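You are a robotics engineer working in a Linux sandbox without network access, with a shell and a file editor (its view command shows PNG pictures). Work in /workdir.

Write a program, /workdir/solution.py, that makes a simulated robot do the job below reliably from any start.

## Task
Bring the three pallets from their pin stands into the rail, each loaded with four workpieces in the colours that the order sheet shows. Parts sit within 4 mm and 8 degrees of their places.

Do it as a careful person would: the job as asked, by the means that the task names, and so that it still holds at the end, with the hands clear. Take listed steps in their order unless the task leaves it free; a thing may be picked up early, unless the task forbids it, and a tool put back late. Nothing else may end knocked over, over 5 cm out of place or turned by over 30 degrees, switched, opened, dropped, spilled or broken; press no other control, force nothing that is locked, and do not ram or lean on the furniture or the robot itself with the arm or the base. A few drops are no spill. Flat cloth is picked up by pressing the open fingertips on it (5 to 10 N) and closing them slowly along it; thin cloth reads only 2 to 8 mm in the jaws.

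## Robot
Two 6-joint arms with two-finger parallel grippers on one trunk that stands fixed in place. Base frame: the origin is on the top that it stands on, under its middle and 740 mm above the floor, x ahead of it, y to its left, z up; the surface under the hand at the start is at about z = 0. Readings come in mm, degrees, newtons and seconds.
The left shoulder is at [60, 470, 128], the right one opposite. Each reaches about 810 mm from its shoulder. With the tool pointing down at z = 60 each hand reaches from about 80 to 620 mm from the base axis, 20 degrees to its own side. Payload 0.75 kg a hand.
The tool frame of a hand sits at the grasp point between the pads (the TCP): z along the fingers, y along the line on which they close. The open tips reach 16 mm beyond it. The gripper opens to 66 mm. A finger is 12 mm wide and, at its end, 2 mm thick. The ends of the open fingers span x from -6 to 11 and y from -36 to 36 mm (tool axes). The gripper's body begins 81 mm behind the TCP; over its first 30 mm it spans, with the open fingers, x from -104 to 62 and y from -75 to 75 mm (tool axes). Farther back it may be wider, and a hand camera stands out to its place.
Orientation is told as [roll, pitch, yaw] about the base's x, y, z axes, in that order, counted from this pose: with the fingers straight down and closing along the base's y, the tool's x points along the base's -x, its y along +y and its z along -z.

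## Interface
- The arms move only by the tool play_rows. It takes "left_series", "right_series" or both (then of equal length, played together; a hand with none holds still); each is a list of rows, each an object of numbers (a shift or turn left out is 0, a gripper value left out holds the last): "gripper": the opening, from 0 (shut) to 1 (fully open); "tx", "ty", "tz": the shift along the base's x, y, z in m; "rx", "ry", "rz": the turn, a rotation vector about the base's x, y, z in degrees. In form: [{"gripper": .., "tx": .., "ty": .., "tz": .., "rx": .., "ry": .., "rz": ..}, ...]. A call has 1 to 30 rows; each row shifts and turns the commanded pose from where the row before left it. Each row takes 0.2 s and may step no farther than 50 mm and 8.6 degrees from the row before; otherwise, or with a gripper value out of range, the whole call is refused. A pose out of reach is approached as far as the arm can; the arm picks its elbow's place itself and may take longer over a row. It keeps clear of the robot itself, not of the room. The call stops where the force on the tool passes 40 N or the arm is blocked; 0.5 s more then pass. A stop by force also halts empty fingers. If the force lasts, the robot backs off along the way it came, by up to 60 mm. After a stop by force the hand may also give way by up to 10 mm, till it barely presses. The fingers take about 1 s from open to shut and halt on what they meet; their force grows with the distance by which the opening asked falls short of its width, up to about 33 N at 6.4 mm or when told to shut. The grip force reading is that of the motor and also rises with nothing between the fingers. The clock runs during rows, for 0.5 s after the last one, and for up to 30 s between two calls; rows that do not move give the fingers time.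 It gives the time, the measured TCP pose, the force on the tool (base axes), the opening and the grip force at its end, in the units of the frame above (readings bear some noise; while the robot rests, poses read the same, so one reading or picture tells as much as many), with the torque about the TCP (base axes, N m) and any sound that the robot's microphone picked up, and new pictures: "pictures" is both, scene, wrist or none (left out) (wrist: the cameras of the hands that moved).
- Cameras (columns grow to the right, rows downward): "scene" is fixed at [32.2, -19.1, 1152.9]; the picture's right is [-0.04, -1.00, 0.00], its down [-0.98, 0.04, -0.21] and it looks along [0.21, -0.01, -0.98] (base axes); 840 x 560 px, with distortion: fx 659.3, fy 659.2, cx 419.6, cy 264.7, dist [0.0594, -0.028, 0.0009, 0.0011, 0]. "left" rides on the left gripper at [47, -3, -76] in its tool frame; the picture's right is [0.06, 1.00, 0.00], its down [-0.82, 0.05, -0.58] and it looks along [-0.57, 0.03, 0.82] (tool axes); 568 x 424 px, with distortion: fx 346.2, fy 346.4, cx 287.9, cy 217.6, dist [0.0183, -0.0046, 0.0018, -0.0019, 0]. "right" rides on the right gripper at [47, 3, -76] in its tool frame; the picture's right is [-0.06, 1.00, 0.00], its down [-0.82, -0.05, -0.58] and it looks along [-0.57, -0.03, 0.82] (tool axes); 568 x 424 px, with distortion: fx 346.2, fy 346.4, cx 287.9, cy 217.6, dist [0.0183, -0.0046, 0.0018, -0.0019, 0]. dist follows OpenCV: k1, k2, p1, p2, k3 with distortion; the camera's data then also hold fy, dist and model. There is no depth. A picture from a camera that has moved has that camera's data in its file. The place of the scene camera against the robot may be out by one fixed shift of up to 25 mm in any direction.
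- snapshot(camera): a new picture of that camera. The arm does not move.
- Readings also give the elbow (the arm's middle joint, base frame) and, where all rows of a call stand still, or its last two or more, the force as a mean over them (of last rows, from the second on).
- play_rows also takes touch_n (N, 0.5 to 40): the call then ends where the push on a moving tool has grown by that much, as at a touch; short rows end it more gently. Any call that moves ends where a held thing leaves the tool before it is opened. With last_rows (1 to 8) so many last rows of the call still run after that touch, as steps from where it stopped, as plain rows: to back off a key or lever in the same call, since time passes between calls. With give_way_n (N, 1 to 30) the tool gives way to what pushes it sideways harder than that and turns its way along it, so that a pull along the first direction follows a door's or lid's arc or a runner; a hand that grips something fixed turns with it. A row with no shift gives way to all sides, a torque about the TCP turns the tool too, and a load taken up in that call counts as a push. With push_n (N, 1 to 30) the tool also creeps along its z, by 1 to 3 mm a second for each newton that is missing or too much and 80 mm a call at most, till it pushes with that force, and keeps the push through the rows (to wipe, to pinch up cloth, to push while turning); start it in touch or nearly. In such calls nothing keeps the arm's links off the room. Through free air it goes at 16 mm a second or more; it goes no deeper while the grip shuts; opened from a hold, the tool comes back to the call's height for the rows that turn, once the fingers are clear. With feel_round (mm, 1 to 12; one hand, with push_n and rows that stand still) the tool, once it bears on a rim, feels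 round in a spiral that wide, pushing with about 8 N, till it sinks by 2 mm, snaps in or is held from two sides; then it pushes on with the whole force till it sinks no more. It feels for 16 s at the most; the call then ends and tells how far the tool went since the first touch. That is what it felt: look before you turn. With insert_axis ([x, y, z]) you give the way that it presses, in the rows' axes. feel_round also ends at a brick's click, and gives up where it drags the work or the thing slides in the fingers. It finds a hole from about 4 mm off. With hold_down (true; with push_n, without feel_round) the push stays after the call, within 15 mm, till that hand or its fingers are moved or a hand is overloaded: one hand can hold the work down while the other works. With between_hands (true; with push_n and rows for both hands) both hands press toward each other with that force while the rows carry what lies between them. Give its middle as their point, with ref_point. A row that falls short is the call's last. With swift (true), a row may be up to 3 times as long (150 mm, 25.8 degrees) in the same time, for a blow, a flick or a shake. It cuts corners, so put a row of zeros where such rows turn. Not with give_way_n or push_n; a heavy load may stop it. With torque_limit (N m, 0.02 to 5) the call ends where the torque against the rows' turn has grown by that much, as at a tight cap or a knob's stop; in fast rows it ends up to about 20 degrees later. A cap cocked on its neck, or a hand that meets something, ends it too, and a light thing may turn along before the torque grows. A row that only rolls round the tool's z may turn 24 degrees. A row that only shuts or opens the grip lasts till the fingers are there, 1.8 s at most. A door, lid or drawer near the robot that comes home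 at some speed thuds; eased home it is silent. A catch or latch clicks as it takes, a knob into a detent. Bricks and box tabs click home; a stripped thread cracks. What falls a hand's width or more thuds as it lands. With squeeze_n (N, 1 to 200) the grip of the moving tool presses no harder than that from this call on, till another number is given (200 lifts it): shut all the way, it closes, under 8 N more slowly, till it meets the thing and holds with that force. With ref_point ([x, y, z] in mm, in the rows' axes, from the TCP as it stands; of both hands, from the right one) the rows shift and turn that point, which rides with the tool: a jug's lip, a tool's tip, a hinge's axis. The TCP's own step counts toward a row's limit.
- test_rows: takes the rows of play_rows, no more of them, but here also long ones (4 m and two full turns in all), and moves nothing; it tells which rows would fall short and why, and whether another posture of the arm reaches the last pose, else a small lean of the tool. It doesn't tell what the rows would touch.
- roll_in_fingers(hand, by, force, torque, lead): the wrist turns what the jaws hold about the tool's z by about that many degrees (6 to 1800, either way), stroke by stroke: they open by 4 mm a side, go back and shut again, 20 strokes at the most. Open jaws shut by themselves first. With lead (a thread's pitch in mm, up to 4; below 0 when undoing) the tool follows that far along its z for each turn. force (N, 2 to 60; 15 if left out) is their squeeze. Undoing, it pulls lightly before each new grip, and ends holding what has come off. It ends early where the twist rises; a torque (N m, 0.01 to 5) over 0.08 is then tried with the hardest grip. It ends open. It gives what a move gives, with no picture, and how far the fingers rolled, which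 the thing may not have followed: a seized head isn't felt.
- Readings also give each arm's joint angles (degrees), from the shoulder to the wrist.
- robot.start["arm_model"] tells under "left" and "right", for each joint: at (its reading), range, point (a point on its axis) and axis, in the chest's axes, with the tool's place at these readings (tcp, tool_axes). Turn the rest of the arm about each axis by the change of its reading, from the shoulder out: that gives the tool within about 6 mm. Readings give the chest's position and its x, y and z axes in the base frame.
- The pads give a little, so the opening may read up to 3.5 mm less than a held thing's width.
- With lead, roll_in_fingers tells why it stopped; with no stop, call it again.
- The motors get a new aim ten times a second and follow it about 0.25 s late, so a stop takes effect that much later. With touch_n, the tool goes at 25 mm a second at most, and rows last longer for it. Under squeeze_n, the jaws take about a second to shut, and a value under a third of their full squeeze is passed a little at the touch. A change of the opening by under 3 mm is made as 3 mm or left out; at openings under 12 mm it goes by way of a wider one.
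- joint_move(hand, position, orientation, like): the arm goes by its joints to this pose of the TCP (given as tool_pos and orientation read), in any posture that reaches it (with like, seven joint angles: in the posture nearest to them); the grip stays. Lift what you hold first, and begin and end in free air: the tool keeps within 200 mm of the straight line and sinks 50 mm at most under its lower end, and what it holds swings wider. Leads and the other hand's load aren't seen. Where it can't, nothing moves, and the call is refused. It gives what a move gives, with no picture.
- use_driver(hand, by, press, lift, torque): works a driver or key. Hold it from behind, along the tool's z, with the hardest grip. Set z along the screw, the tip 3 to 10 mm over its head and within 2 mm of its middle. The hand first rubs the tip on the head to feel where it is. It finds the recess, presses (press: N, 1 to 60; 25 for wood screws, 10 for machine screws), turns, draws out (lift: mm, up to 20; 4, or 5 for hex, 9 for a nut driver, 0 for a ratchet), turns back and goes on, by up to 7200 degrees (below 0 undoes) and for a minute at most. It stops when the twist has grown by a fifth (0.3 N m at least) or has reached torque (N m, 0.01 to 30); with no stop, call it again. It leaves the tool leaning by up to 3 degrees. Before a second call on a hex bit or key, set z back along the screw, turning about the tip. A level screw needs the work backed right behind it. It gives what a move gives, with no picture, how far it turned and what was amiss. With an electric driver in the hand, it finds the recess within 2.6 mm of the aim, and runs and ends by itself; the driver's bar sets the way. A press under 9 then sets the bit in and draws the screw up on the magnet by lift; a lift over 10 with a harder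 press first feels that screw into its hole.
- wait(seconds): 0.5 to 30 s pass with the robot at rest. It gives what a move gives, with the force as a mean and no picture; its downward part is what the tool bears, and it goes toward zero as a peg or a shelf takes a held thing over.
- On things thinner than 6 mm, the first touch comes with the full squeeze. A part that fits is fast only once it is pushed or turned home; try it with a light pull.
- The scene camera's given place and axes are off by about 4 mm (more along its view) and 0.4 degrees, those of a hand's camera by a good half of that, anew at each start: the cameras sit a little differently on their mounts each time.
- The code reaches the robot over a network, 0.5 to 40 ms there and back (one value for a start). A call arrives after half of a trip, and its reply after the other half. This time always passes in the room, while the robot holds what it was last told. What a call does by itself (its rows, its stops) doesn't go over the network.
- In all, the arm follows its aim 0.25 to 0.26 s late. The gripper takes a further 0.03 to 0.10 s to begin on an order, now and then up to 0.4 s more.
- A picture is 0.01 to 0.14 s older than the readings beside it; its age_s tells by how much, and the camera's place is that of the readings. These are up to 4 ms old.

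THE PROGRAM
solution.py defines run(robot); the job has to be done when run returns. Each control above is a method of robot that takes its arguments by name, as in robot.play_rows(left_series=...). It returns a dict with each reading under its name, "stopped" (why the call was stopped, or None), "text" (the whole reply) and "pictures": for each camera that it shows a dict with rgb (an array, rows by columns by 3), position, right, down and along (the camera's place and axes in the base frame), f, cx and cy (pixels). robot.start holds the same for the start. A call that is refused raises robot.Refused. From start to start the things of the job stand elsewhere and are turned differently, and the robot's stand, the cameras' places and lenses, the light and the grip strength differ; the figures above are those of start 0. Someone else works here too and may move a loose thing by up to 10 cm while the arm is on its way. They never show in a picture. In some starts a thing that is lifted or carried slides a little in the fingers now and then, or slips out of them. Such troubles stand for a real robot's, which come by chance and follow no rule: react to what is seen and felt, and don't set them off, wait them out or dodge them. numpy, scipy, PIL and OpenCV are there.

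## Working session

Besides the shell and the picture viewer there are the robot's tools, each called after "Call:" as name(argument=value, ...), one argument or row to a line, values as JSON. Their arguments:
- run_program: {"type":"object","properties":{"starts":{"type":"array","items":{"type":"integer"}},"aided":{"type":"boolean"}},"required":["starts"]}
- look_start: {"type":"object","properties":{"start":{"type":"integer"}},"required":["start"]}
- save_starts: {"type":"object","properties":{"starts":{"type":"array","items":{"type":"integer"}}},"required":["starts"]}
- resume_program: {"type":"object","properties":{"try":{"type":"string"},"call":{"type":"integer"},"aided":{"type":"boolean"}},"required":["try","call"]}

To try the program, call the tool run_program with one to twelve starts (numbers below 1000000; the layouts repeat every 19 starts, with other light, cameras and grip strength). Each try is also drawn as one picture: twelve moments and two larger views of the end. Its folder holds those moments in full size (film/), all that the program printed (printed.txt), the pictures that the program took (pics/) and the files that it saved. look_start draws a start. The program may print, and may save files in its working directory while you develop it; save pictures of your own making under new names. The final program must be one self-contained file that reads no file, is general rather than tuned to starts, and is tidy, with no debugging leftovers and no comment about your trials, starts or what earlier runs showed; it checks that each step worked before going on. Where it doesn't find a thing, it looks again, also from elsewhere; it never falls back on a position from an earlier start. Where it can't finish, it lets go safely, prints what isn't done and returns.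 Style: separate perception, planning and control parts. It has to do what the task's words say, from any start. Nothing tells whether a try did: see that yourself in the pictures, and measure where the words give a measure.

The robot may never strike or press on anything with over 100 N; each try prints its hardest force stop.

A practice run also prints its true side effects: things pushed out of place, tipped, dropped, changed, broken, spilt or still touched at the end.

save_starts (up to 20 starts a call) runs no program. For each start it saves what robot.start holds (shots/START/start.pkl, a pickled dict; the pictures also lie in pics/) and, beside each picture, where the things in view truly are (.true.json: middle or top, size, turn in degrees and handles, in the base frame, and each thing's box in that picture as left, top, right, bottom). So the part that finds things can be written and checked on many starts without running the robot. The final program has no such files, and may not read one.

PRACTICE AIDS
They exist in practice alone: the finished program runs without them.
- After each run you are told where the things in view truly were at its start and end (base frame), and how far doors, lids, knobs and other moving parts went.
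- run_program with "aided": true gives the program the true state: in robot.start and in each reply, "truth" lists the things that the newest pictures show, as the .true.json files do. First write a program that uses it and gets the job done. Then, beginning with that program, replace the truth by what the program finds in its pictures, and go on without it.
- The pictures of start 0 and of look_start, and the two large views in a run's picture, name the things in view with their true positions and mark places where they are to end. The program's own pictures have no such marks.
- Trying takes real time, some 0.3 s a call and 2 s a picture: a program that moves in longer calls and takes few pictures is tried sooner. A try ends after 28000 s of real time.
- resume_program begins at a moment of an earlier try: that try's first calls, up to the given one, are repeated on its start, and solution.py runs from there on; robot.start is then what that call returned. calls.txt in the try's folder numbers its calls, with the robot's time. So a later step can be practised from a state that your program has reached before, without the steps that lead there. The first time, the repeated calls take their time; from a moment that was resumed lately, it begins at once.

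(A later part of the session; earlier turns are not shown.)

```bash
cd /workdir; cat src/a_geometry.py src/b_view.py
```

```text
"""Bring three pallets into the rail and load them as the order sheet shows.

Lengths are in mm and angles in degrees.  The world frame is the bench as the
scene camera sees it: z = 0 on its top, y along its slots.  Each arm learns
from its hand camera how its readings relate to that frame.

Parts: geometry, perception, control, planning, and the job that ties them up.
"""
import copy
from collections import Counter
from contextlib import suppress
from dataclasses import dataclass
from itertools import takewhile
from typing import NamedTuple

import cv2
import numpy as np
from scipy import ndimage
from scipy.optimize import least_squares, linear_sum_assignment

# =============================================================================
# Geometry
# =============================================================================

X, Y, Z = np.eye(3)

SLOT_PITCH = 50.0
PAD = np.array([3.0, 0.0, 9.0])               # where the pads bear, in the tool frame

PIECE_RADIUS, PIECE_HEIGHT = 20.0, 30.0       # a piece's frame is at its middle
GROOVE_HEIGHT = 8.7                           # the groove round it marks its top

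PALLET_HALF = 52.0                            # a pallet's frame is at its foot
POCKET_OFFSET, POCKET_RADIUS, HOLE_RADIUS = 27.0, 21.3, 10.8
POCKET_FLOOR, POCKET_RIM = 3.0, 14.3
SCREW_OFFSET = 45.0
HANDLE_RADIUS, HANDLE_TOP = 8.0, 56.0
CORNERS = ((1, 1), (1, -1), (-1, 1), (-1, -1))

TRAY_FLOOR = 4.0
STAND_HEIGHT, STAND_PITCH, STAND_SETBACK = 54.0, 160.0, 150.0
PIN_OFFSET, PIN_RADIUS, PIN_TOP = 36.0, 5.0, 66.0
BAYS, BAY_PITCH, RAIL_FLOOR = range(3), 124.0, 3.0     # bay 0 is the left one
RAIL_FROM_SLOT = 20.0                         # its middle, from the slot that it is bolted in
WALL_INNER, WALL_OUTER, WALL_TOP = 55.0, 58.0, 20.0    # the rail's sides
ROOM_CORNER = np.array([455.0, 640.0, 0.0])   # where the wall and the window meet, from the rail's middle


class Trouble(Exception):
    """A step did not work out; the job takes a fresh look and goes on."""


def turn(vector):
    """Rotation matrix of a rotation vector."""
    return cv2.Rodrigues(np.radians(np.asarray(vector, float)))[0]


def turn_vector(matrix):
    return np.degrees(cv2.Rodrigues(matrix)[0].ravel())


def turn_onto(a, b):
    """The shortest turn that brings direction a onto direction b."""
    return turn(unit(np.cross(a, b)) * angle(a, b))


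def norm(v):
    return np.linalg.norm(v, axis=-1)


def apart(a, b):
    """Distance between two points as seen from above."""
    return norm(a[..., :2] - b[..., :2])


def unit(v):
    return v / np.maximum(norm(v), 1e-12)[..., None]


def angle(a, b):
    return np.degrees(np.arctan2(norm(np.cross(a, b)), a @ b))


def wrap(value, period):
    return (value + period / 2) % period - period / 2


def span(half, step):
    """Evenly spaced values about zero."""
    count = round(half / step)
    return np.arange(-count, count + 1) * float(step)


def grid(*axes):
    return np.stack(np.meshgrid(*axes, indexing="ij"), -1).reshape(-1, len(axes)).astype(float)


def leanings(most, step):
    """Turns that tip the z axis every way, about a step apart."""
    for tilt in np.arange(0, most + 1, step):
        count = max(1, round(360 * np.sin(np.radians(tilt)) / step))
        for heading in np.arange(count) * 360 / count:
            yield turn(turn(Z * heading) @ Y * tilt)


class Pose:
    """A place p and an orientation R."""

    def __init__(self, p, R=np.eye(3)):
        self.p, self.R = np.array(p, float), R

    def __matmul__(self, other):
        if isinstance(other, Pose):
            return Pose(self @ other.p, self.R @ other.R)
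        return np.asarray(other, float) @ self.R.T + self.p

    def inverse(self):
        return Pose(-self.p @ self.R, self.R.T)

    def shifted(self, shift):
        return Pose(self.p + shift, self.R)

    def raised(self, height):
        return Pose([*self.p[:2], height], self.R)

    def flipped(self):
        return Pose(self.p, self.R * [1, -1, -1])

    def moved(self, step):
        """The pose after a step: a shift and a turn about its own origin."""
        return Pose(self.p + step[:3], turn(step[3:]) @ self.R)

    def step_to(self, other):
        return np.r_[other.p - self.p, turn_vector(other.R @ self.R.T)]

    @property
    def axis(self):
        return self.R[:, 2]

    @property
    def tilt(self):
        return angle(self.axis, Z)

    @property
    def slant(self):
        """The tilt, whichever end is up."""
        return min(self.tilt, 180 - self.tilt)

    @property
    def yaw(self):
        return np.degrees(np.arctan2(-self.R[0, 1], self.R[1, 1]))


def upright(p, yaw=0.0):
    return Pose(p, turn(Z * yaw))


def swung(pivot, degrees):
    """The motion that turns everything about the upright line through a point."""
    return upright(pivot, degrees) @ Pose(-pivot)


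def downward(p, yaw=0.0):
    """Tool pose with the fingers straight down."""
    return Pose(p, turn(Z * yaw) @ np.diag([-1.0, 1.0, -1.0]))


def straight(start, goal, stride):
    """Poses on the straight way to a goal, at most a stride apart and closer at both ends."""
    step = start.step_to(goal)
    count = max(2, int(np.ceil(1.5 * max(norm(step[:3]), 6 * norm(step[3:])) / stride)))
    return [start.moved(step * s * s * (3 - 2 * s)) for s in np.arange(1, count + 1) / count]


def nearest_rotation(columns):
    u, _, vt = np.linalg.svd(np.array(columns, float).T)
    return u @ vt


def seat(pallet, corner):
    """Pose of a piece that is down in one of the pallet's pockets."""
    return pallet @ Pose([*np.multiply(corner, POCKET_OFFSET), POCKET_FLOOR + PIECE_HEIGHT / 2])


def resting_height(pose):
    """How high the middle of a piece is over its lowest point."""
    slant = np.radians(pose.slant)
    return PIECE_HEIGHT / 2 * np.cos(slant) + PIECE_RADIUS * np.sin(slant)


def bay_pose(rail, bay):
    """Pose of a pallet that is flat in the middle of a bay."""
    return Pose(rail + Y * (1 - bay) * BAY_PITCH)


def stand_pose(rail, bay):
    """Pose of a pallet on the stand behind a bay."""
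    return Pose([rail[0] + STAND_SETBACK, rail[1] + (1 - bay) * STAND_PITCH, STAND_HEIGHT])


def squared(pose):
    """The same pallet, told with the quarter turn that is nearest to the rail's."""
    return pose @ upright([0, 0, 0], wrap(pose.yaw, 90) - pose.yaw)


# =============================================================================
# Perception: pictures, and outlines matched to them
# =============================================================================

class Outline:
    """Points on a thing's edges, each with the edge's direction, sense and play.

    A sense of +1 or -1 tells which side is brighter; 0 leaves that open.
    The play is how far to either side the edge may show, as on a bevel.
    """

    def __init__(self, points, directions, sense=0, play=0.0):
        self.points = points
        self.directions = np.broadcast_to(directions, points.shape)
        self.sense = np.broadcast_to(sense, len(points))
        self.play = np.broadcast_to(play, len(points))

    def __len__(self):
        return len(self.points)

    def __getitem__(self, chosen):
        return Outline(self.points[chosen], self.directions[chosen], self.sense[chosen], self.play[chosen])

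    def at(self, pose):
        return Outline(pose @ self.points, self.directions @ pose.R.T, self.sense, self.play)

    def facing(self, eye):
        """For level, counter-clockwise edges: which have their outside turned to the eye."""
        return np.sum((eye - self.points) * np.cross(self.directions, Z), -1) > 0


def joined(parts):
    return Outline(*(np.concatenate([getattr(part, name) for part in parts])
                     for name in ("points", "directions", "sense", "play")))


def line(start, end, count, sense=0):
    along = np.subtract(end, start, dtype=float)
    return Outline(start + np.outer((np.arange(count) + 0.5) / count, along), unit(along), sense)


def circle(centre, radius, count, sense=0, play=0.0):
    a = np.arange(count) * 2 * np.pi / count
    outward = np.c_[np.cos(a), np.sin(a), 0 * a]
    return Outline(centre + radius * outward, np.cross(Z, outward), sense, play)


def flanks(eye, radius, low, high, count):
    """The two lines where a cylinder about the z axis ends in the picture."""
    toward = unit(eye * [1, 1, 0])
    cos = min(radius / max(norm(eye[:2]), 1e-6), 1.0)
    feet = [radius * (cos * toward + side * np.sqrt(1 - cos ** 2) * np.cross(Z, toward)) for side in (-1, 1)]
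    return joined([line(foot + Z * low, foot + Z * high, count if cos < 0.8 else 0) for foot in feet])


def behind(points, eye, pose, radius, height):
    """Which points a cylinder hides from the eye."""
    local = pose.inverse()
    start, ray = local @ eye, local @ points - local @ eye
    ends = np.sort((np.array([[-height / 2], [height / 2]]) - start[2]) / (ray[:, 2] + 1e-9), axis=0)
    closest = -(ray[:, :2] @ start[:2]) / (np.sum(ray[:, :2] ** 2, -1) + 1e-9)
    reach = np.clip(closest, ends[0], np.minimum(ends[1], 1))
    return (ends[0] < 1) & (norm(start[:2] + reach[:, None] * ray[:, :2]) < radius)


@dataclass
class Fit:
    pose: Pose
    support: float      # share of the outline in sight that lies on an edge
    seen: float         # share of the outline that is in sight


class View:
    """A picture without its distortion, and the pose of the camera that took it."""

    def __init__(self, picture):
        self.K = np.array([[picture["f"], 0, picture["cx"]],
                           [0, picture.get("fy", picture["f"]), picture["cy"]], [0, 0, 1.0]])
        size = picture["rgb"].shape[1::-1]
        u, v = cv2.initUndistortRectifyMap(self.K, np.array(picture.get("dist", np.zeros(5)), float),
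                                           None, self.K, size, cv2.CV_32FC1)
        raw = cv2.remap(picture["rgb"].astype(np.float32), u, v, cv2.INTER_CUBIC, borderMode=cv2.BORDER_REPLICATE)
        self.rgb = np.maximum(cv2.GaussianBlur(raw, (0, 0), 0.8), 0)
        self.clear = ((u > 2) & (u < size[0] - 3) & (v > 2) & (v < size[1] - 3)).astype(np.uint8)
        self.pose = Pose(picture["position"], nearest_rotation([picture[k] for k in ("right", "down", "along")]))
        self._fields = {}

    def at(self, pose):
        view = copy.copy(self)
        view.pose = pose
        return view

    def _homogeneous(self, vectors):
        return vectors @ (self.pose.R @ self.K.T)

    def project(self, points):
        h = self._homogeneous(points - self.pose.p)
        return h[..., :2] / np.maximum(h[..., 2:], 1e-3)

    def rays(self, pixels):
        return np.concatenate([pixels, np.ones_like(pixels[..., :1])], -1) @ np.linalg.inv(self.K).T @ self.pose.R.T

    def scale(self, point):
        """Pixels per mm at a point."""
        return self.K[0, 0] / max((point - self.pose.p) @ self.pose.axis, 20.0)

    @staticmethod
    def read(image, pixels, how=cv2.INTER_LINEAR):
        table = np.clip(pixels, -9, 9999).astype(np.float32).reshape(-1, int(np.prod(pixels.shape[1:-1])), 2)
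        parts = [cv2.remap(image, table[i:i + 30000], None, how) for i in range(0, len(table), 30000)]
        return np.concatenate(parts or [image[:0, :1]]).reshape(pixels.shape[:-1] + image.shape[2:])

    def sees(self, points):
        return self.read(self.clear, self.project(points), cv2.INTER_NEAREST) > 0

    def colours(self, points):
        return self.read(self.rgb, self.project(points))

    def plan(self, xs, ys, z):
        """Brightness on a level grid, and where that is in sight."""
        points = grid(xs, ys, [z]).reshape(len(xs), len(ys), 3)
        return self.colours(points).mean(-1), self.sees(points)

    def _field(self, blur):
        """Edge direction at each pixel as a doubled angle, of length 1 where the edge is plain."""
        if blur not in self._fields:
            image = cv2.GaussianBlur(np.sqrt(self.rgb + 8), (0, 0), blur)
            gv, gu = np.gradient(image, axis=(0, 1))
            uu, vv, uv = (np.sum(a * b, -1) for a, b in ((gu, gu), (gv, gv), (gu, gv)))
            floor = 0.09 / np.hypot(blur, 0.8)
            self._fields[blur] = np.dstack([uu - vv, 2 * uv]) / (uu + vv + np.float32(floor ** 2))[..., None]
        return self._fields[blur]

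    def match(self, outline, shifts, step):
        """How well the outline meets edges under each of many shifts that lie a step apart."""
        blur = float(np.clip(round(step * self.scale(outline.points.mean(0)) * 0.9) / 2, 0.5, 4))
        field = self._field(blur) * self.clear[..., None]
        start = self._homogeneous(outline.points - self.pose.p).astype(np.float32)
        along = self._homogeneous(outline.directions).astype(np.float32)
        scores = []
        for i in range(0, len(shifts), 2000):
            h = start + self._homogeneous(shifts[i:i + 2000]).astype(np.float32)[:, None]
            pixels = h[..., :2] / np.maximum(h[..., 2:], 1e-3)
            tu, tv = (along[:, k] - pixels[..., k] * along[:, 2] for k in (0, 1))
            found = self.read(field, pixels)
            agree = (found[..., 0] * (tv * tv - tu * tu) - found[..., 1] * 2 * tu * tv) / (tu * tu + tv * tv + 1e-9)
            seen = self.read(self.clear, pixels, cv2.INTER_NEAREST).sum(1)
            scores.append(agree.sum(1) / np.maximum(seen, 0.6 * len(outline)))
        return np.concatenate(scores)

    def edges(self, outline, reach):
        """For each point the way across the edge, how far off the edge is, and whether there is one."""
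        pixels = self.project(outline.points)
        along = unit(self.project(outline.points + 0.1 * outline.directions) - pixels)
        across = np.c_[-along[:, 1], along[:, 0]]
        offsets = span(reach + 0.5, 0.25)
        band = pixels[:, None] + offsets[:, None] * across[:, None]
        profile = sum(self.read(self.rgb, band + side * along[:, None], cv2.INTER_CUBIC) for side in (-1, 0, 1)) / 3
        slope = profile[:, 4:] - profile[:, :-4]
        strength = np.where(outline.sense[:, None] == 0, norm(slope), outline.sense[:, None] * slope.sum(-1) / 3 ** 0.5)
        best = strength.argmax(1)
        found = (best > 0) & (best < strength.shape[1] - 1) & (strength.max(1) > 1.5 + 0.03 * profile.mean((1, 2)))
        return across, offsets[2 + best], found

    def compare(self, shape, pose, reach):
        """A shape against the picture: the share of it in sight and, for each point of that, its edge."""
        whole = shape(pose, self.pose.p)
        outline = whole[self.sees(whole.points)]
        if len(outline) < 8:
            return 0.0, None
        pixels, play = self.project(outline.points), outline.play * self.scale(pose.p)
        across, offset, found = self.edges(outline, reach + play.max())
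        pull = np.stack([np.sum((self.project(outline.points + 0.01 * e) - pixels) * across, -1) * 100
                         for e in (X, Y, Z)], -1)
        slopes = np.c_[pull, np.radians(np.cross(outline.points - pose.p, pull))]
        return len(outline) / len(whole), (slopes, offset, found, play)

    def fit(self, shape, pose, slack, reaches=(4, 3, 2, 2)):
        return fit_shape([self], shape, pose, slack, reaches)


def fit_shape(views, shape, pose, slack, reaches):
    """Settle a shape on the edges in these pictures, looking for them within so many pixels in turn.

    shape(pose, eye) gives the outline in the world; slack tells how far the
    shift and the turn may be expected to go.
    """
    first, stiffness = pose, np.diag(np.asarray(slack, float) ** -2)
    for reach in reaches:
        seen, edges = zip(*(view.compare(shape, pose, reach) for view in views))
        if not any(seen):
            return Fit(first, 0.0, 0.0)
        slopes, offset, found, play = map(np.concatenate, zip(*filter(None, edges)))
        step = np.zeros(6)
        for width in np.geomspace(reach, reach / 4, 6):
            weighted = slopes.T * (found / (1 + play ** 2 + ((offset - slopes @ step) / width) ** 2))
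            step = np.linalg.solve(weighted @ slopes + stiffness, weighted @ offset - stiffness @ first.step_to(pose))
        pose = pose.moved(step)
    return Fit(pose, np.mean(found & (np.abs(offset - slopes @ step) < 0.8 + play)), np.mean(seen))


def peaks(scores, places, spacing, count):
    """Indices of the best scores whose places lie apart from each other."""
    scores, chosen = scores.copy(), []
    while len(chosen) < count and scores.max() > 0:
        chosen.append(int(scores.argmax()))
        scores[norm(places - places[chosen[-1]]) < spacing] = -1
    return chosen
```

```bash
cd /workdir; cat src/c_bench.py src/d_things.py
```

```text
# =============================================================================
# Perception: the fingers, the bench and the rail
# =============================================================================

def camera_mount(hand):
    """Where a hand's camera is meant to sit, in the tool frame."""
    side = 1 if hand == "right" else -1
    return Pose([47.0, 2.8 * side, -75.6], nearest_rotation(
        [[-0.0598 * side, 0.9982, 0], [-0.8166, -0.0489 * side, -0.5752], [-0.5741, -0.0345 * side, 0.818]]))


def finger_corners(side, gap):
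    """Near and far corner of a fingertip and a point up each of its edges, in the tool frame."""
    y = side * gap / 2
    if side < 0:
        return np.array([[8.49, y, 16.91], [-1.63, y, 16.90], [-9.43, y, -30], [14.42, y - 17, -15]])
    return np.array([[8.85, y, 15.89], [-1.15, y, 16.01], [-8.91, y, -30], [14.55, y + 17, -15]])


def measure_mount(view, hand, gap):
    """The camera's true pose in the tool frame, from the open fingers in its picture."""
    parts = []
    for side in (-1, 1):
        near, far, inner, outer = finger_corners(side, gap)
        parts += [line(near, far, 12, side)[1:-1], line(far, inner, 24, side)[2:-2],
                  line(near + Y * side * 1.5, outer, 20, -side)[2:-2]]
    fingers = joined(parts)
    view = view.at(camera_mount(hand))
    shifts = grid(*[span(7, 0.7)] * 3)
    scores = view.match(fingers, shifts, 0.7)
    fits = [view.fit(lambda pose, eye: fingers.at(pose), Pose(shifts[i]), [3, 3, 3, 0.1, 0.1, 0.1])
            for i in peaks(scores, shifts, 2, 5)]
    best = max(fits, key=lambda fit: fit.support, default=None)
    return best.pose.inverse() @ view.pose if best and best.support > 0.6 else None


def mask_fingers(view, mount, gap):
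    """Take the fingers out of the part of the picture that is in sight."""
    mask = np.zeros_like(view.clear)
    for side in (-1, 1):
        near, far, inner, outer = finger_corners(side, gap)
        knuckle = near + 1.25 * (outer - near)
        corners = [near, far, far + 1.6 * (inner - far), far + 1.6 * (inner - far) + Y * side * 150,
                   knuckle + Y * side * 150, knuckle]
        cv2.fillPoly(mask, [view.at(mount).project(np.array(corners)).round().astype(np.int32)], 1)
    view.clear = view.clear * (1 - cv2.dilate(mask, np.ones((9, 9), np.uint8)))


def slot_rays(view):
    """Pairs of rays onto the two edges of dark stripes that run about along y."""
    eye = view.pose.p
    reach = min(1.6 * eye[2], 750)
    xs, ys = eye[0] + span(reach, 0.5), eye[1] + span(reach, reach / 64)
    plan, seen = (a.T for a in view.plan(xs, ys, 0))
    plan = plan * seen
    middle = ndimage.uniform_filter1d(plan, 7, axis=1)
    darkest = ndimage.minimum_filter1d(plan, 13, axis=1)
    beside = np.minimum(np.roll(darkest, 17, 1), np.roll(darkest, -17, 1))
    dips = seen & (middle < 0.6 * beside) & (beside > 35) & (middle == ndimage.minimum_filter1d(middle, 29, axis=1))
    pairs = []
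    for row, column in zip(*np.nonzero(dips[:, 20:-20])):
        column += 20
        ends = []
        for side in (-1, 1):
            profile = plan[row, column::side][:16]
            level = (middle[row, column] + profile[14]) / 2
            k = np.argmax(profile > level)
            if k > 0:
                ends.append(xs[column] + side * 0.5 * (k - (profile[k] - level) / (profile[k] - profile[k - 1])))
        if len(ends) == 2 and 3 < ends[1] - ends[0] < 10:
            pairs.append([[x, ys[row], 0] for x in ends])
    return unit(np.reshape(pairs, (-1, 2, 3)) - eye)


def fit_slots(view, phase, doubt):
    """The step that brings the camera into line with the bench's slots.

    The slots lie at x = phase + k * SLOT_PITCH; doubt is the covariance of the
    camera's pose.  Gives the step and the information gained, or None.
    """
    rays, eye = slot_rays(view), view.pose.p
    if len(rays) < 40:
        return None
    sigma, stiffness = np.sqrt(np.diag(doubt)), np.linalg.inv(doubt)
    some = rays.mean(1)[np.linspace(0, len(rays) - 1, 150).astype(int)]
    turns = grid(*[span(min(3 * s, 9), min(160 / eye[2], 1)) for s in sigma[3:]])
    turned = np.array([turn(v) for v in turns]) @ some.T
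    starts = []
    for dz in span(min(3 * sigma[2], 36), 3):
        beat = np.exp(2j * np.pi / SLOT_PITCH * (eye[0] - phase - (eye[2] + dz) * turned[:, 0] / turned[:, 2])).mean(1)
        steps = np.c_[-np.angle(beat) * SLOT_PITCH / (2 * np.pi), np.tile([0, dz], (len(beat), 1)), turns]
        scores = np.abs(beat) - 0.01 * np.sum((steps / (sigma + 1)) ** 2, -1)
        starts.append((scores.max(), steps[scores.argmax()]))

    def misses(step):
        r = rays @ turn(step[3:]).T
        x = eye[0] + step[0] - (eye[2] + step[2]) * np.mean(r[..., 0] / r[..., 2], 1)
        return wrap(x - phase, SLOT_PITCH) * r[:, 0, 2] ** 2 * view.K[0, 0] / eye[2]

    step, root = max(starts, key=lambda start: start[0])[1], np.linalg.cholesky(stiffness)
    for width in (3, 1, 0.4):
        step = least_squares(lambda s: np.r_[misses(s), 0.3 * s @ root], step, loss="cauchy", f_scale=width).x
    good = np.abs(misses(step)) < 0.8
    if good.sum() < 40 or good.mean() < 0.55:
        return None
    slopes = np.stack([(misses(step + 1e-3 * e) - misses(step))[good] * 1e3 for e in np.eye(6)], -1)
    return step, slopes.T @ slopes / 0.6 ** 2


def divider_scores(view, xs, ys, dividers):
    """For a grid of middles, 1 mm apart in y: how dark the dividers at these offsets stand out."""
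    pad = int(np.max(np.abs(dividers))) + 20
    step = xs[1] - xs[0]
    extra = round(56 / step)
    plan, seen = view.plan(xs[0] + step * np.arange(-extra, len(xs) + extra),
                           ys[0] + np.arange(-pad, len(ys) + pad), RAIL_FLOOR)
    level = ndimage.uniform_filter1d(np.log(plan + 10), 9, axis=1)
    seen = ndimage.minimum_filter1d(seen, 37, axis=1)
    dip = np.clip(np.minimum(np.roll(level, 14, 1), np.roll(level, -14, 1)) - level, -0.3, 1.0)
    bars = ndimage.uniform_filter1d(dip * seen, 2 * extra + 1, axis=0)[extra:-extra]
    return np.mean([bars[:, pad + round(d):pad + round(d) + len(ys)] for d in dividers], axis=0)


def find_rail(view, phase):
    """The rail's middle on a bench whose slots have this phase, or None."""
    xs, ys = 300 + span(250, 2), span(300, 1)
    scores = divider_scores(view, xs, ys, BAY_PITCH * np.array([-1.5, -0.5, 0.5, 1.5]))
    i, j = np.unravel_index(scores.argmax(), scores.shape)
    x = xs[i] - wrap(xs[i] - phase - RAIL_FROM_SLOT, SLOT_PITCH)
    return np.array([x, ys[j], RAIL_FLOOR]) if scores[i, j] > 0.2 else None


def find_bay(view, near, reach):
    """The middle of a bay within reach of where it is expected, or None; exact in y and rough in x."""
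    xs, ys = near[0] + span(reach, 1), near[1] + span(reach, 1)
    scores = divider_scores(view, xs, ys, (-BAY_PITCH / 2, BAY_PITCH / 2))
    i, j = np.unravel_index(scores.argmax(), scores.shape)
    if scores[i, j] < 0.33:
        return None
    crest = np.maximum(scores[i] - 0.6 * scores[i, j], 0) * (np.abs(ys - ys[j]) < 10)
    return np.array([xs[i], crest @ ys / crest.sum(), RAIL_FLOOR])


# =============================================================================
# Perception: workpieces, pallets and the order sheet
# =============================================================================

@dataclass(eq=False)
class Thing:
    kind: str           # "pallet", or a workpiece's colour
    pose: Pose
    sure: bool = True   # whether it is known which end is its top

    def __str__(self):
        return self.kind if self.is_pallet else self.kind + " piece"

    @property
    def is_pallet(self):
        return self.kind == "pallet"

    @property
    def is_toppled(self):
        return not self.is_pallet and self.pose.tilt > 5

    def among(self, things):
        """Whether one of these is of the same sort and in much the same place."""
        return any(thing.is_pallet == self.is_pallet and apart(thing.pose.p, self.pose.p) < 28 for thing in things)


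def piece_outline(pose, eye):
    eye, half = pose.inverse() @ eye, PIECE_HEIGHT / 2
    parts = [flanks(eye, PIECE_RADIUS, 2 - half, half - 2, 6)]
    for end in (1, -1):
        shoulder = circle(Z * end * (half - 0.9), PIECE_RADIUS - 0.1, 60, play=0.3)
        near = shoulder.facing(eye)
        if end * eye[2] > half + 5:
            bevel = circle(Z * end * (half - 0.4), PIECE_RADIUS - 0.6, 60, play=0.9)
            parts += [shoulder[~near], bevel[near]]
        else:
            parts.append(shoulder[near][::2])
    return joined(parts).at(pose)


def sunk_piece_outline(pose, eye):
    """What a pocket leaves in sight of a piece."""
    outline = piece_outline(pose, eye)
    return outline[(outline.points - pose.p)[:, 2] > POCKET_RIM - POCKET_FLOOR - PIECE_HEIGHT / 2 + 1]


def pallet_outline(pose, eye, pieces=()):
    """The edges of a pallet that its handle and the given pieces leave in sight."""
    local = pose.inverse() @ eye
    parts = []
    for corner in CORNERS:
        middle = np.r_[np.multiply(corner, POCKET_OFFSET), 0]
        hole = circle(middle + Z * POCKET_FLOOR, HOLE_RADIUS, 20)
        through = hole.points + (local - hole.points) * (POCKET_RIM - POCKET_FLOOR) / (local[2] - POCKET_FLOOR)
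        bend = circle(middle + Z * POCKET_RIM, PALLET_HALF - POCKET_OFFSET - 0.2, 40)
        parts += [circle(middle + Z * POCKET_RIM, POCKET_RADIUS, 40),
                  hole[norm((through - middle)[:, :2]) < POCKET_RADIUS - 2],
                  bend[np.all((bend.points - middle)[:, :2] * corner > 1, -1)]]
    for outward in (X, Y, -X, -Y):
        along = np.cross(Z, outward) * POCKET_OFFSET
        edge = outward * PALLET_HALF + Z * POCKET_RIM
        parts += [line(edge - along, edge + along, 12),
                  circle(outward * SCREW_OFFSET + Z * (POCKET_RIM + 0.2), 1.3, 12, 1)]
    plate = joined(parts).at(pose)
    plate = plate[~behind(plate.points, eye, pose @ Pose(Z * 38), HANDLE_RADIUS + 1, 38)]
    handle = joined([circle(Z * (HANDLE_TOP - 0.2), HANDLE_RADIUS - 0.3, 28),
                     flanks(local, HANDLE_RADIUS, HANDLE_TOP - 18, HANDLE_TOP - 2, 5)]).at(pose)
    outline = joined([plate, handle])
    for piece in pieces:
        outline = outline[~behind(outline.points, eye, piece, PIECE_RADIUS + 1.2, PIECE_HEIGHT + 2)]
    return outline


def end_colour(view, pose):
    """Median colour of the end of a piece that faces the camera."""
    end = np.sign((view.pose.p - pose.p) @ pose.axis) * PIECE_HEIGHT / 2
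    return np.median(view.colours(pose @ np.concatenate([circle(Z * end, r, 16).points for r in (5, 10, 14)])), 0)


def shade_of(view, pose):
    """Brightness of a piece's end against the bare bench round it."""
    plan, seen = view.plan(pose.p[0] + span(180, 6), pose.p[1] + span(180, 6), 0)
    return end_colour(view, pose).mean() / np.percentile(plan[seen], 85)


def colour_of(view, pose):
    return "red" if is_red(end_colour(view, pose)) else "black" if shade_of(view, pose) < 0.38 else "silver"


def groove_contrast(view, pose):
    """How far a fine line round a piece, where its groove should be, stands out from the flank on both sides."""
    toward = unit((pose.inverse() @ view.pose.p) * [1, 1, 0])
    arc = np.array([turn(Z * by) @ toward * PIECE_RADIUS for by in span(40, 2)])
    points = pose @ (arc + np.outer(GROOVE_HEIGHT + span(3, 0.25), Z)[:, None])
    bands = np.log(view.colours(points) + 10)
    below, middle, above = bands[:-12], bands[6:-6], bands[12:]
    lines = middle - np.clip(middle, np.minimum(below, above), np.maximum(below, above))
    return np.median(norm(lines) * view.sees(points[6:-6]), 1).max()


def is_top_down(view, pose):
    """Whether a piece's groove shows plainly at the other end than this pose has it."""
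    return groove_contrast(view, pose.flipped()) > groove_contrast(view, pose) + 0.03


def is_red(rgb):
    return rgb[..., 0] > 1.5 * np.maximum(rgb[..., 1], rgb[..., 2]) + 10


def is_blue(rgb):
    return (rgb[..., 2] > 1.5 * rgb[..., 0] + 12) & (rgb[..., 2] > 1.15 * rgb[..., 1])


def standing_pieces(view, middle, reach, count):
    """Fits of upright pieces within reach (along x and y) of a point, the best first."""
    step = 1.5
    shifts = grid(span(reach[0], step), span(reach[1], step), [0])
    top = np.r_[middle[:2], TRAY_FLOOR + PIECE_HEIGHT - 1]
    scores = view.match(circle(top, PIECE_RADIUS - 0.5, 28), shifts, step)
    starts = [Pose(top + shifts[i] - Z * PIECE_HEIGHT / 2) for i in peaks(scores, shifts, 8, count) if scores[i] > 0.2]
    fits = [view.fit(piece_outline, start, [5, 5, 3, 1, 1, 0.01], (3, 2, 2)) for start in starts]
    return distinct(best_first(fit for fit in fits if fit.seen > 0.6), view, 28)


def locate_piece(view, expected, sunk):
    """Pose of the piece that is about where it is expected, or None."""
    shape = sunk_piece_outline if sunk else piece_outline
    shifts = grid(span(14, 1), span(14, 1), [0])
    start = expected.shifted(shifts[view.match(shape(expected, view.pose.p)[::2], shifts, 1).argmax()])
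    fit = view.fit(shape, start, [4, 4, 2] + [3 if expected.slant > 5 else 0.3] * 3)
    return fit.pose if fit.support > 0.58 and fit.seen > 0.6 else None


def best_first(fits):
    return sorted(fits, key=lambda fit: -fit.support)


def distinct(fits, view, spacing):
    """The fits, without those that lie much in line with an earlier one as seen from a camera."""
    kept = []
    for fit in fits:
        ray = unit(fit.pose.p - view.pose.p)
        if all(norm(np.cross(other.pose.p - fit.pose.p, ray)) > spacing for other in kept):
            kept.append(fit)
    return kept


def handle_blueness(view, pose):
    points = pose @ circle(Z * HANDLE_TOP, HANDLE_RADIUS / 2, 12).points
    return np.mean(is_blue(view.colours(points)))


def handle_feet(view, middle, reach, count):
    """Where on the bench, within reach (along x and y) of a point, a pallet's blue handle might stand."""
    feet = np.r_[middle[:2], 2] + grid(span(reach[0], 2), span(reach[1], 2), [0])
    feet = feet[is_blue(view.colours(feet + Z * HANDLE_TOP))]
    if not len(feet):
        return []
    scores = view.match(circle(feet.mean(0) + Z * HANDLE_TOP, HANDLE_RADIUS, 16), feet - feet.mean(0), 1.5)
    return feet[peaks(scores, feet, 8, count)]


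def settle_pallet(view, guess, reach, yaws, slack, pieces=()):
    """Fit of a pallet that lies within reach of a guess and is turned from it by about one of the yaws."""
    def shape(pose, eye):
        return pallet_outline(pose, eye, pieces)

    step = 1.0 if view.scale(guess.p) > 1.2 else 2.0
    shifts = grid(span(reach, step), span(reach, step), [0]) @ guess.R.T
    tries = []
    for yaw in yaws:
        pose = guess @ upright([0, 0, 0], yaw)
        outline = shape(pose, view.pose.p)
        outline = outline[view.sees(outline.points) & (outline.sense == 0)][::2]
        if len(outline) > 15:
            scores = view.match(outline, shifts, step)
            tries.append((scores.max(), pose.shifted(shifts[scores.argmax()])))
    if not tries:
        return Fit(guess, 0.0, 0.0)
    return view.fit(shape, max(tries, key=lambda one: one[0])[1], slack, (4, 3, 2, 1.5, 1.5))


def locate_pallet(view, expected, pieces):
    """Pose of the pallet that is about where it is expected, or None."""
    fit = settle_pallet(view, expected, 12, span(8, 4), [4, 4, 3, 2, 2, 5], pieces)
    return squared(fit.pose) if fit.support > 0.5 and fit.seen > 0.4 else None


def held_thing(view, shape, expected):
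    """Fit of what the fingers hold, all in the tool frame; it may have slid or, less likely, swung about the pads."""
    def merit(fit):
        on_edges = fit.support * fit.seen * len(shape(fit.pose, view.pose.p))
        return on_edges * (1 - 0.007 * angle(fit.pose.axis, expected.axis))

    shifts = grid(span(12, 1), [0], 5 + span(12, 1))
    tries = {}
    for swing in span(40, 4):
        pose = Pose(PAD, turn(Y * swing)) @ expected.shifted(-PAD)
        outline = shape(pose, view.pose.p)
        scores = view.match(outline[outline.sense == 0][::3], shifts, 0.7) - 0.004 * norm(shifts) - 0.003 * abs(swing)
        tries[swing] = scores.max(), pose.shifted(shifts[scores.argmax()])
    starts = [expected, tries.pop(0)[1]] + [pose for _, pose in sorted(tries.values(), key=lambda one: -one[0])[:4]]
    return max((view.fit(shape, start, [3, 1, 3, 1, 3, 3], (5, 3, 2, 1.5, 1.5)) for start in starts), key=merit)


SHEET_SLOPE, SHEET_WIDTH, SHEET_LENGTH = 59.5, 420.0, 297.0
DIAGRAM_MIDDLE, DIAGRAM_PITCH, DISC_OFFSET, DISC_RADIUS = 145.0, 132.0, 30.6, 24.0


def disc_middle(bay, corner):
    """Where the sheet shows a pocket, from the middle of its lower edge: x up the sheet, y to the left."""
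    return np.array([DIAGRAM_MIDDLE + corner[0] * DISC_OFFSET, (1 - bay) * DIAGRAM_PITCH + corner[1] * DISC_OFFSET, 0])


def sheet_outline(pose, eye):
    discs = [circle(disc_middle(bay, corner), DISC_RADIUS, 12) for bay in BAYS for corner in CORNERS]
    return joined(discs + [circle(disc_middle(bay, (0, 0)), 8.3, 8) for bay in BAYS]).at(pose)


def find_sheet(view):
    """Pose of the order sheet, or None; its three blue dots lead to it."""
    dots = np.array([disc_middle(bay, (0, 0)) for bay in BAYS])
    shifts = grid(span(200, 3), span(300, 3), [0])
    tries = []
    for yaw in span(24, 2):
        pose = Pose([500, 0, 4], turn(Z * yaw) @ turn(-Y * SHEET_SLOPE))
        likely = shifts[is_blue(view.colours(pose @ dots + shifts[:, None])).sum(1) >= 2]
        if len(likely):
            scores = view.match(sheet_outline(pose, None), likely, 3)
            tries.append((scores.max(), pose.shifted(likely[scores.argmax()])))
    fits = [view.fit(sheet_outline, pose, [10, 10, 4, 1, 3, 4]) for _, pose in sorted(tries, key=lambda t: -t[0])[:4]]
    best = max(fits, key=lambda fit: fit.support * fit.seen, default=None)
    return best.pose if best and best.support > 0.55 and best.seen > 0.3 else None


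def read_order(view, sheet):
    """The colours of those discs on the sheet that can be told, by (bay, corner)."""
    order = {}
    for bay in BAYS:
        bare = sheet @ (disc_middle(bay, (0, 0)) + grid([-52, -12, 12, 52], [0], [0]))
        white = np.median(view.colours(bare).mean(-1))
        for corner in CORNERS:
            points = sheet @ (disc_middle(bay, corner) + grid([-16, -12, 12, 16], span(8, 4), [0]))
            colours = view.colours(points[view.sees(points)])
            rim = sheet @ circle(disc_middle(bay, corner), DISC_RADIUS + 3.5, 24).points
            if len(colours) < 8 or np.mean(view.colours(rim).mean(-1) > 0.7 * white) < 0.5:
                continue
            shade = colours.mean(-1) / white
            votes = {"red": is_red(colours), "black": ~is_red(colours) & (shade < 0.5),
                     "silver": ~is_red(colours) & (shade > 0.62)}
            order.update({(bay, corner): name for name, vote in votes.items() if vote.mean() > 0.8})
    return order


def hidden_by_sheet(view, sheet, point):
    eye, point = sheet.inverse() @ np.array([view.pose.p, point])
    crossing = eye + (point - eye) * eye[2] / (eye[2] - point[2])
    return point[2] < 0 and 0 < crossing[0] < SHEET_LENGTH and abs(crossing[1]) < SHEET_WIDTH / 2
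```

```bash
cd /workdir; cat src/e_survey.py src/f_stray.py src/g_model.py
```

```text
# =============================================================================
# Perception: the whole bench, from the scene camera
# =============================================================================

BENCH_MIDDLE, BENCH_REACH = np.array([340.0, 0.0, 0.0]), (330, 640)


def align_scene(view):
    """The scene camera's pose over the bench and the x of one of its slots, or None."""
    found = fit_slots(view, 0, np.diag([100, 1, 15, 0.5, 0.5, 0.5]) ** 2)
    return found and (view.pose.moved(found[0] * [0, 1, 1, 1, 1, 1]), -found[0][0])


def pocket_content(view, pallet, corner):
    """Colour of what stands in a pocket, or None; an empty one is a little darker than the plate."""
    colour = end_colour(view, seat(pallet, corner))
    shade = colour.mean() / np.median(view.colours(pallet @ (circle(Z * POCKET_RIM, 40, 4).points)).mean(-1))
    return "red" if is_red(colour) else "black" if shade < 0.42 else "silver" if shade > 0.88 else None


def find_pallets(view, sheet, rail):
    """The level pallets; stands and bays go first, as one on a stand looks much like one on the bench behind it."""
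    slack = [4, 4, 3, 1, 1, 5]
    fits = [settle_pallet(view, place(rail, bay), 6, span(5, 5), slack)
            for place in (stand_pose, bay_pose) for bay in BAYS]
    fits += best_first(settle_pallet(view, Pose(foot), 6, np.arange(-45, 45, 5), slack)
                       for foot in handle_feet(view, BENCH_MIDDLE, BENCH_REACH, 24))
    fits = [fit for fit in fits if fit.support > 0.48 and fit.seen > 0.3 and handle_blueness(view, fit.pose) > 0.7
            and not hidden_by_sheet(view, sheet, fit.pose @ (Z * HANDLE_TOP))]
    return [Thing("pallet", squared(fit.pose)) for fit in distinct(fits, view, 45)]


def find_pieces(view, sheet, pallets):
    """The upright pieces that are clear of any pallet."""
    return [Thing(colour_of(view, fit.pose), fit.pose) for fit in standing_pieces(view, BENCH_MIDDLE, BENCH_REACH, 70)
            if fit.support > 0.6 and not hidden_by_sheet(view, sheet, fit.pose.p + Z * PIECE_HEIGHT / 2)
            and all(apart(fit.pose.p, pallet.pose.p) > PALLET_HALF + 15 for pallet in pallets)]


def find_pocketed(view, rail, pallets):
    """The pieces that seem to be in the pockets of those pallets that are in the rail."""
    in_rail = [pallet for pallet in pallets if any(norm(pallet.pose.p - bay_pose(rail, bay).p) < 12 for bay in BAYS)]
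    return [Thing(colour, seat(pallet.pose, corner)) for pallet in in_rail for corner in CORNERS
            if (colour := pocket_content(view, pallet.pose, corner))]


def bare_bench(view):
    """Points on the bench, and how far each is from anything that does not look like bench."""
    step = 5
    xs, ys = BENCH_MIDDLE[0] + span(BENCH_REACH[0], step), span(BENCH_REACH[1], step)
    points = grid(xs, ys, [0]).reshape(len(xs), len(ys), 3)
    colours = ndimage.grey_closing(view.colours(points), (5, 1, 1))
    usual = np.percentile(colours.reshape(-1, 3), 65, axis=0)
    ratio = (colours + 5) / (usual + 5)
    bare = view.sees(points) & (ratio.min(-1) > 0.55) & (ratio.max(-1) < 1.3 * ratio.min(-1))
    return points.reshape(-1, 3), step * ndimage.distance_transform_edt(np.pad(bare, 1))[1:-1, 1:-1].ravel()


# =============================================================================
# Perception: things that have fallen, from several pictures of one spot
# =============================================================================

SEARCH_REACH = 95.0


def across_slots(outline, eye):
    """The part of an outline that cannot be mistaken for the bench's slots."""
    rays = outline.points - eye
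    return outline[np.abs(np.sum(unit(np.cross(rays, outline.directions)) * unit(np.cross(rays, Y)), -1)) < 0.96]


def piece_guesses(views, spot, red):
    """Rough poses at which a red piece, or one that is not red, might lie about a spot."""
    step = 3.0
    middles = np.r_[spot[:2], 0] + grid(span(SEARCH_REACH, step), span(SEARCH_REACH, step), np.arange(15, 55, 5))
    alike = sum(view.sees(middles) & (is_red(view.colours(middles)) == red) for view in views)
    middles = middles[(alike > 1) & (alike == sum(view.sees(middles) for view in views))]
    if not len(middles):
        return []
    tries = []
    for R in leanings(90, 18):
        pose = Pose(middles.mean(0), R)
        scores = [view.match(across_slots(piece_outline(pose, view.pose.p), view.pose.p)[::3], middles - pose.p, step)
                  for view in views]
        scores = np.sort(scores, axis=0)[-2:].sum(0)
        tries += [(scores[i], Pose(middles[i], R)) for i in peaks(scores, middles, 25, 8)]
    scores, poses = np.array([score for score, _ in tries]), [pose for _, pose in tries]
    return [poses[i] for i in peaks(scores, np.array([[*pose.p, *30 * pose.axis] for pose in poses]), 14, 80)]


def pallet_guesses(views, spot):
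    """Rough poses at which a pallet might lie about a spot; the top of its handle leads to them."""
    reach = SEARCH_REACH + 20
    tops = np.r_[spot[:2], 0] + grid(span(reach, 2), span(reach, 2), np.arange(44, 130, 3))
    tops = tops[sum(view.sees(tops) & is_blue(view.colours(tops)) for view in views) > 1]
    if not len(tops):
        return []
    scores = sum(view.match(circle(tops.mean(0), HANDLE_RADIUS, 16), tops - tops.mean(0), 2) for view in views)
    shifts, poses = grid(span(3, 3), span(3, 3), span(6, 3)), []
    for top in tops[peaks(scores, tops, 40, 4)]:
        view = max(views, key=lambda view: view.sees(circle(top - Z * 40, PALLET_HALF, 20).points).sum())
        tries = []
        for R in (lean @ turn(Z * yaw) for lean in leanings(40, 10) for yaw in range(0, 90, 10)):
            pose = Pose(top - R[:, 2] * HANDLE_TOP, R)
            outline = pallet_outline(pose, view.pose.p)
            matches = view.match(outline[outline.sense == 0][::4], shifts, 3)
            tries.append((matches.max(), pose.shifted(shifts[matches.argmax()])))
        poses += [pose for _, pose in sorted(tries, key=lambda one: -one[0])[:8]]
    return poses


def agreed_fit(views, shape, guess):
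    """Fit to all the pictures, as well supported as it is in the second best of them."""
    pose = fit_shape(views, shape, guess, [8, 8, 8, 12, 12, 12], (8, 6, 4, 3, 3)).pose
    supports = []
    for view in views:
        fit = view.fit(shape, pose, [1, 1, 1, 0.3, 0.3, 0.3], (2, 2))
        sure = view.fit(lambda pose, eye: across_slots(shape(pose, eye), eye), fit.pose, [0.1] * 6, (2,))
        supports.append(min(fit.support, sure.support) if fit.seen > 0.6 else 0)
    return Fit(pose, sorted(supports)[-2], 1.0)


def find_stray(views, kind, spot, known):
    """A thing of this kind about a spot, however it lies, that is none of the known ones; or None."""
    pallet = kind == "pallet"
    shape, guesses = (pallet_outline, pallet_guesses(views, spot)) if pallet else \
        (piece_outline, piece_guesses(views, spot, kind == "red"))
    fits = [agreed_fit(views, shape, guess) for guess in guesses if not Thing(kind, guess).among(known)]
    for fit in distinct(best_first(fits), views[0], 15):
        if pallet:
            thing, plausible = Thing(kind, squared(fit.pose)), fit.support > 0.45
        else:
            pose = fit.pose if fit.pose.tilt < 90 else fit.pose.flipped()
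            thing = Thing(kind, pose if pose.tilt > 8 else Pose(pose.p), sure=False)
            plausible = fit.support > 0.62 and pose.p[2] - resting_height(pose) > -5
        if plausible and not thing.among(known):
            return thing
    return None


# =============================================================================
# Control: the arm's kinematics, its errors and its friction
# =============================================================================

JOINTS = [0, 1, 3, 4, 5, 6]     # the readings that stand for real joints


class Chain:
    """The arm as its motors report it."""

    def __init__(self, start, hand):
        model = start["arm_model"][hand]
        chest = np.round(start["chest position"])
        self.home = np.array(model["at"], float)[JOINTS]
        self.limits = np.array(model["range"], float)[JOINTS]
        self.points = np.array(model["point"], float)[JOINTS] + chest
        self.axes = unit(np.array(model["axis"], float)[JOINTS])
        self.tool = Pose(model["tcp"] + chest, nearest_rotation(model["tool_axes"]))

    def forward(self, q):
        """The tool's pose, and each joint's axis with a point on it."""
        link, axes, points = Pose([0, 0, 0]), [], []
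        for axis, point, change in zip(self.axes, self.points, q - self.home):
            axes.append(link.R @ axis)
            points.append(link @ point)
            R = turn(axis * change)
            link = link @ Pose(point - R @ point, R)
        return link @ self.tool, np.array(axes), np.array(points)

    def pose(self, q):
        return self.forward(q)[0]

    def allows(self, q, margin):
        return np.all((q > self.limits[:, 0] + margin) & (q < self.limits[:, 1] - margin))

    def inverse(self, pose, q):
        """Joint angles near q that give this pose, or None."""
        for _ in range(40):
            here, axes, points = self.forward(q)
            change = np.linalg.lstsq(jacobian(axes, points, here.p), here.step_to(pose), rcond=None)[0]
            largest = np.abs(change).max()
            q = q + change * min(1, 15 / max(largest, 1e-9))
            if largest < 1e-2:
                return q
        return None


def jacobian(axes, points, point):
    return np.r_[np.radians(np.cross(axes, point - points)).T, axes.T]


class Calibration:
    """What lies between the readings and the tool's true pose in the world.

    A Kalman filter over six joint offsets, the sag of three joints under the
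    hand's weight, the base's shift and a small turn of the camera.
    """

    SAGGING = [1, 2, 4]
    SCATTER = np.diag([0.4, 0.4, 0.4, 0.12, 0.12, 0.12]) ** 2

    def __init__(self, chain, mount):
        self.chain, self.mount = chain, mount
        self.state = np.zeros(15)
        self.doubt = np.diag([2.0] * 6 + [0.5] * 3 + [15, 15, 1.5] + [0.2] * 3) ** 2

    def _loads(self, q):
        tool, axes, points = self.chain.forward(q)
        return np.sum(np.cross(Z, tool @ [0, 0, -130] - points) * axes, -1)[self.SAGGING] / 300

    def _offsets(self, q):
        offsets = self.state[:6].copy()
        offsets[self.SAGGING] += self.state[6:9] * self._loads(q)
        return offsets

    def tool(self, q):
        return self.chain.pose(q + self._offsets(q)).shifted(self.state[9:12])

    def camera(self, q):
        return self.tool(q) @ Pose(self.mount.p, turn(self.state[12:]) @ self.mount.R)

    def joints(self, pose, near):
        """The readings at which the tool truly has this pose, or None."""
        offsets = self._offsets(near)
        true = self.chain.inverse(pose.shifted(-self.state[9:12]), near + offsets)
        return None if true is None else true - self._offsets(true - offsets)

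    def _slopes(self, q):
        tool, axes, points = self.chain.forward(q + self._offsets(q))
        moves = jacobian(axes, points, tool @ self.mount.p)
        return np.c_[moves, moves[:, self.SAGGING] * self._loads(q), np.eye(6, 3), np.r_[np.zeros((3, 3)), tool.R]]

    def camera_doubt(self, q):
        slopes = self._slopes(q)
        return slopes @ self.doubt @ slopes.T + self.SCATTER

    def learn(self, q, step, information):
        """Take in that the camera was found this step away from where it was expected."""
        spread = self.doubt @ self._slopes(q).T
        weight = information @ np.linalg.inv(np.eye(6) + self.camera_doubt(q) @ information)
        if step @ weight @ step > 35:
            return False
        self.state = self.state + spread @ weight @ step
        self.doubt = self.doubt - spread @ weight @ spread.T
        return True


class Friction:
    """How far each joint trails its command: a bias, plus a dead band against the way it turns."""

    def __init__(self):
        self.state = np.c_[np.zeros(6), [0.28, 0.6, 0.42, 0.2, 0.12, 0.25]]
        self.doubt = np.tile(np.diag([0.7, 0.07]) ** 2, (6, 1, 1))

    def lead(self, way):
        return self.state[:, 0] + way * self.state[:, 1]

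    def forget(self, degrees):
        self.doubt += np.diag([degrees, degrees / 10]) ** 2

    def learn(self, way, lag):
        row = np.c_[np.ones(6), way]
        spread = np.einsum("jab,jb->ja", self.doubt, row)
        expected = np.sum(spread * row, -1) + 0.1 ** 2 + ((1 - np.abs(way)) * self.state[:, 1]) ** 2
        gain = spread / expected[:, None]
        self.state += gain * (lag - self.lead(way))[:, None]
        self.state[:, 1] = np.clip(self.state[:, 1], 0.05, 1.0)
        self.doubt -= gain[:, :, None] * spread[:, None, :]


def read_pose(reply, hand):
    roll, pitch, yaw = reply[hand + "_orientation"]
    return Pose(reply[hand + "_tool_pos"], turn(Z * yaw) @ turn(Y * pitch) @ turn(X * roll) @ downward(Z).R)


def read_joints(chain, reply, hand):
    """Joint angles from the tool's pose, which is read more finely than they are."""
    coarse = np.array(reply[hand + "_joint angles"], float)[JOINTS]
    fine = chain.inverse(read_pose(reply, hand), coarse)
    return fine if fine is not None and np.abs(fine - coarse).max() < 0.5 else coarse
```

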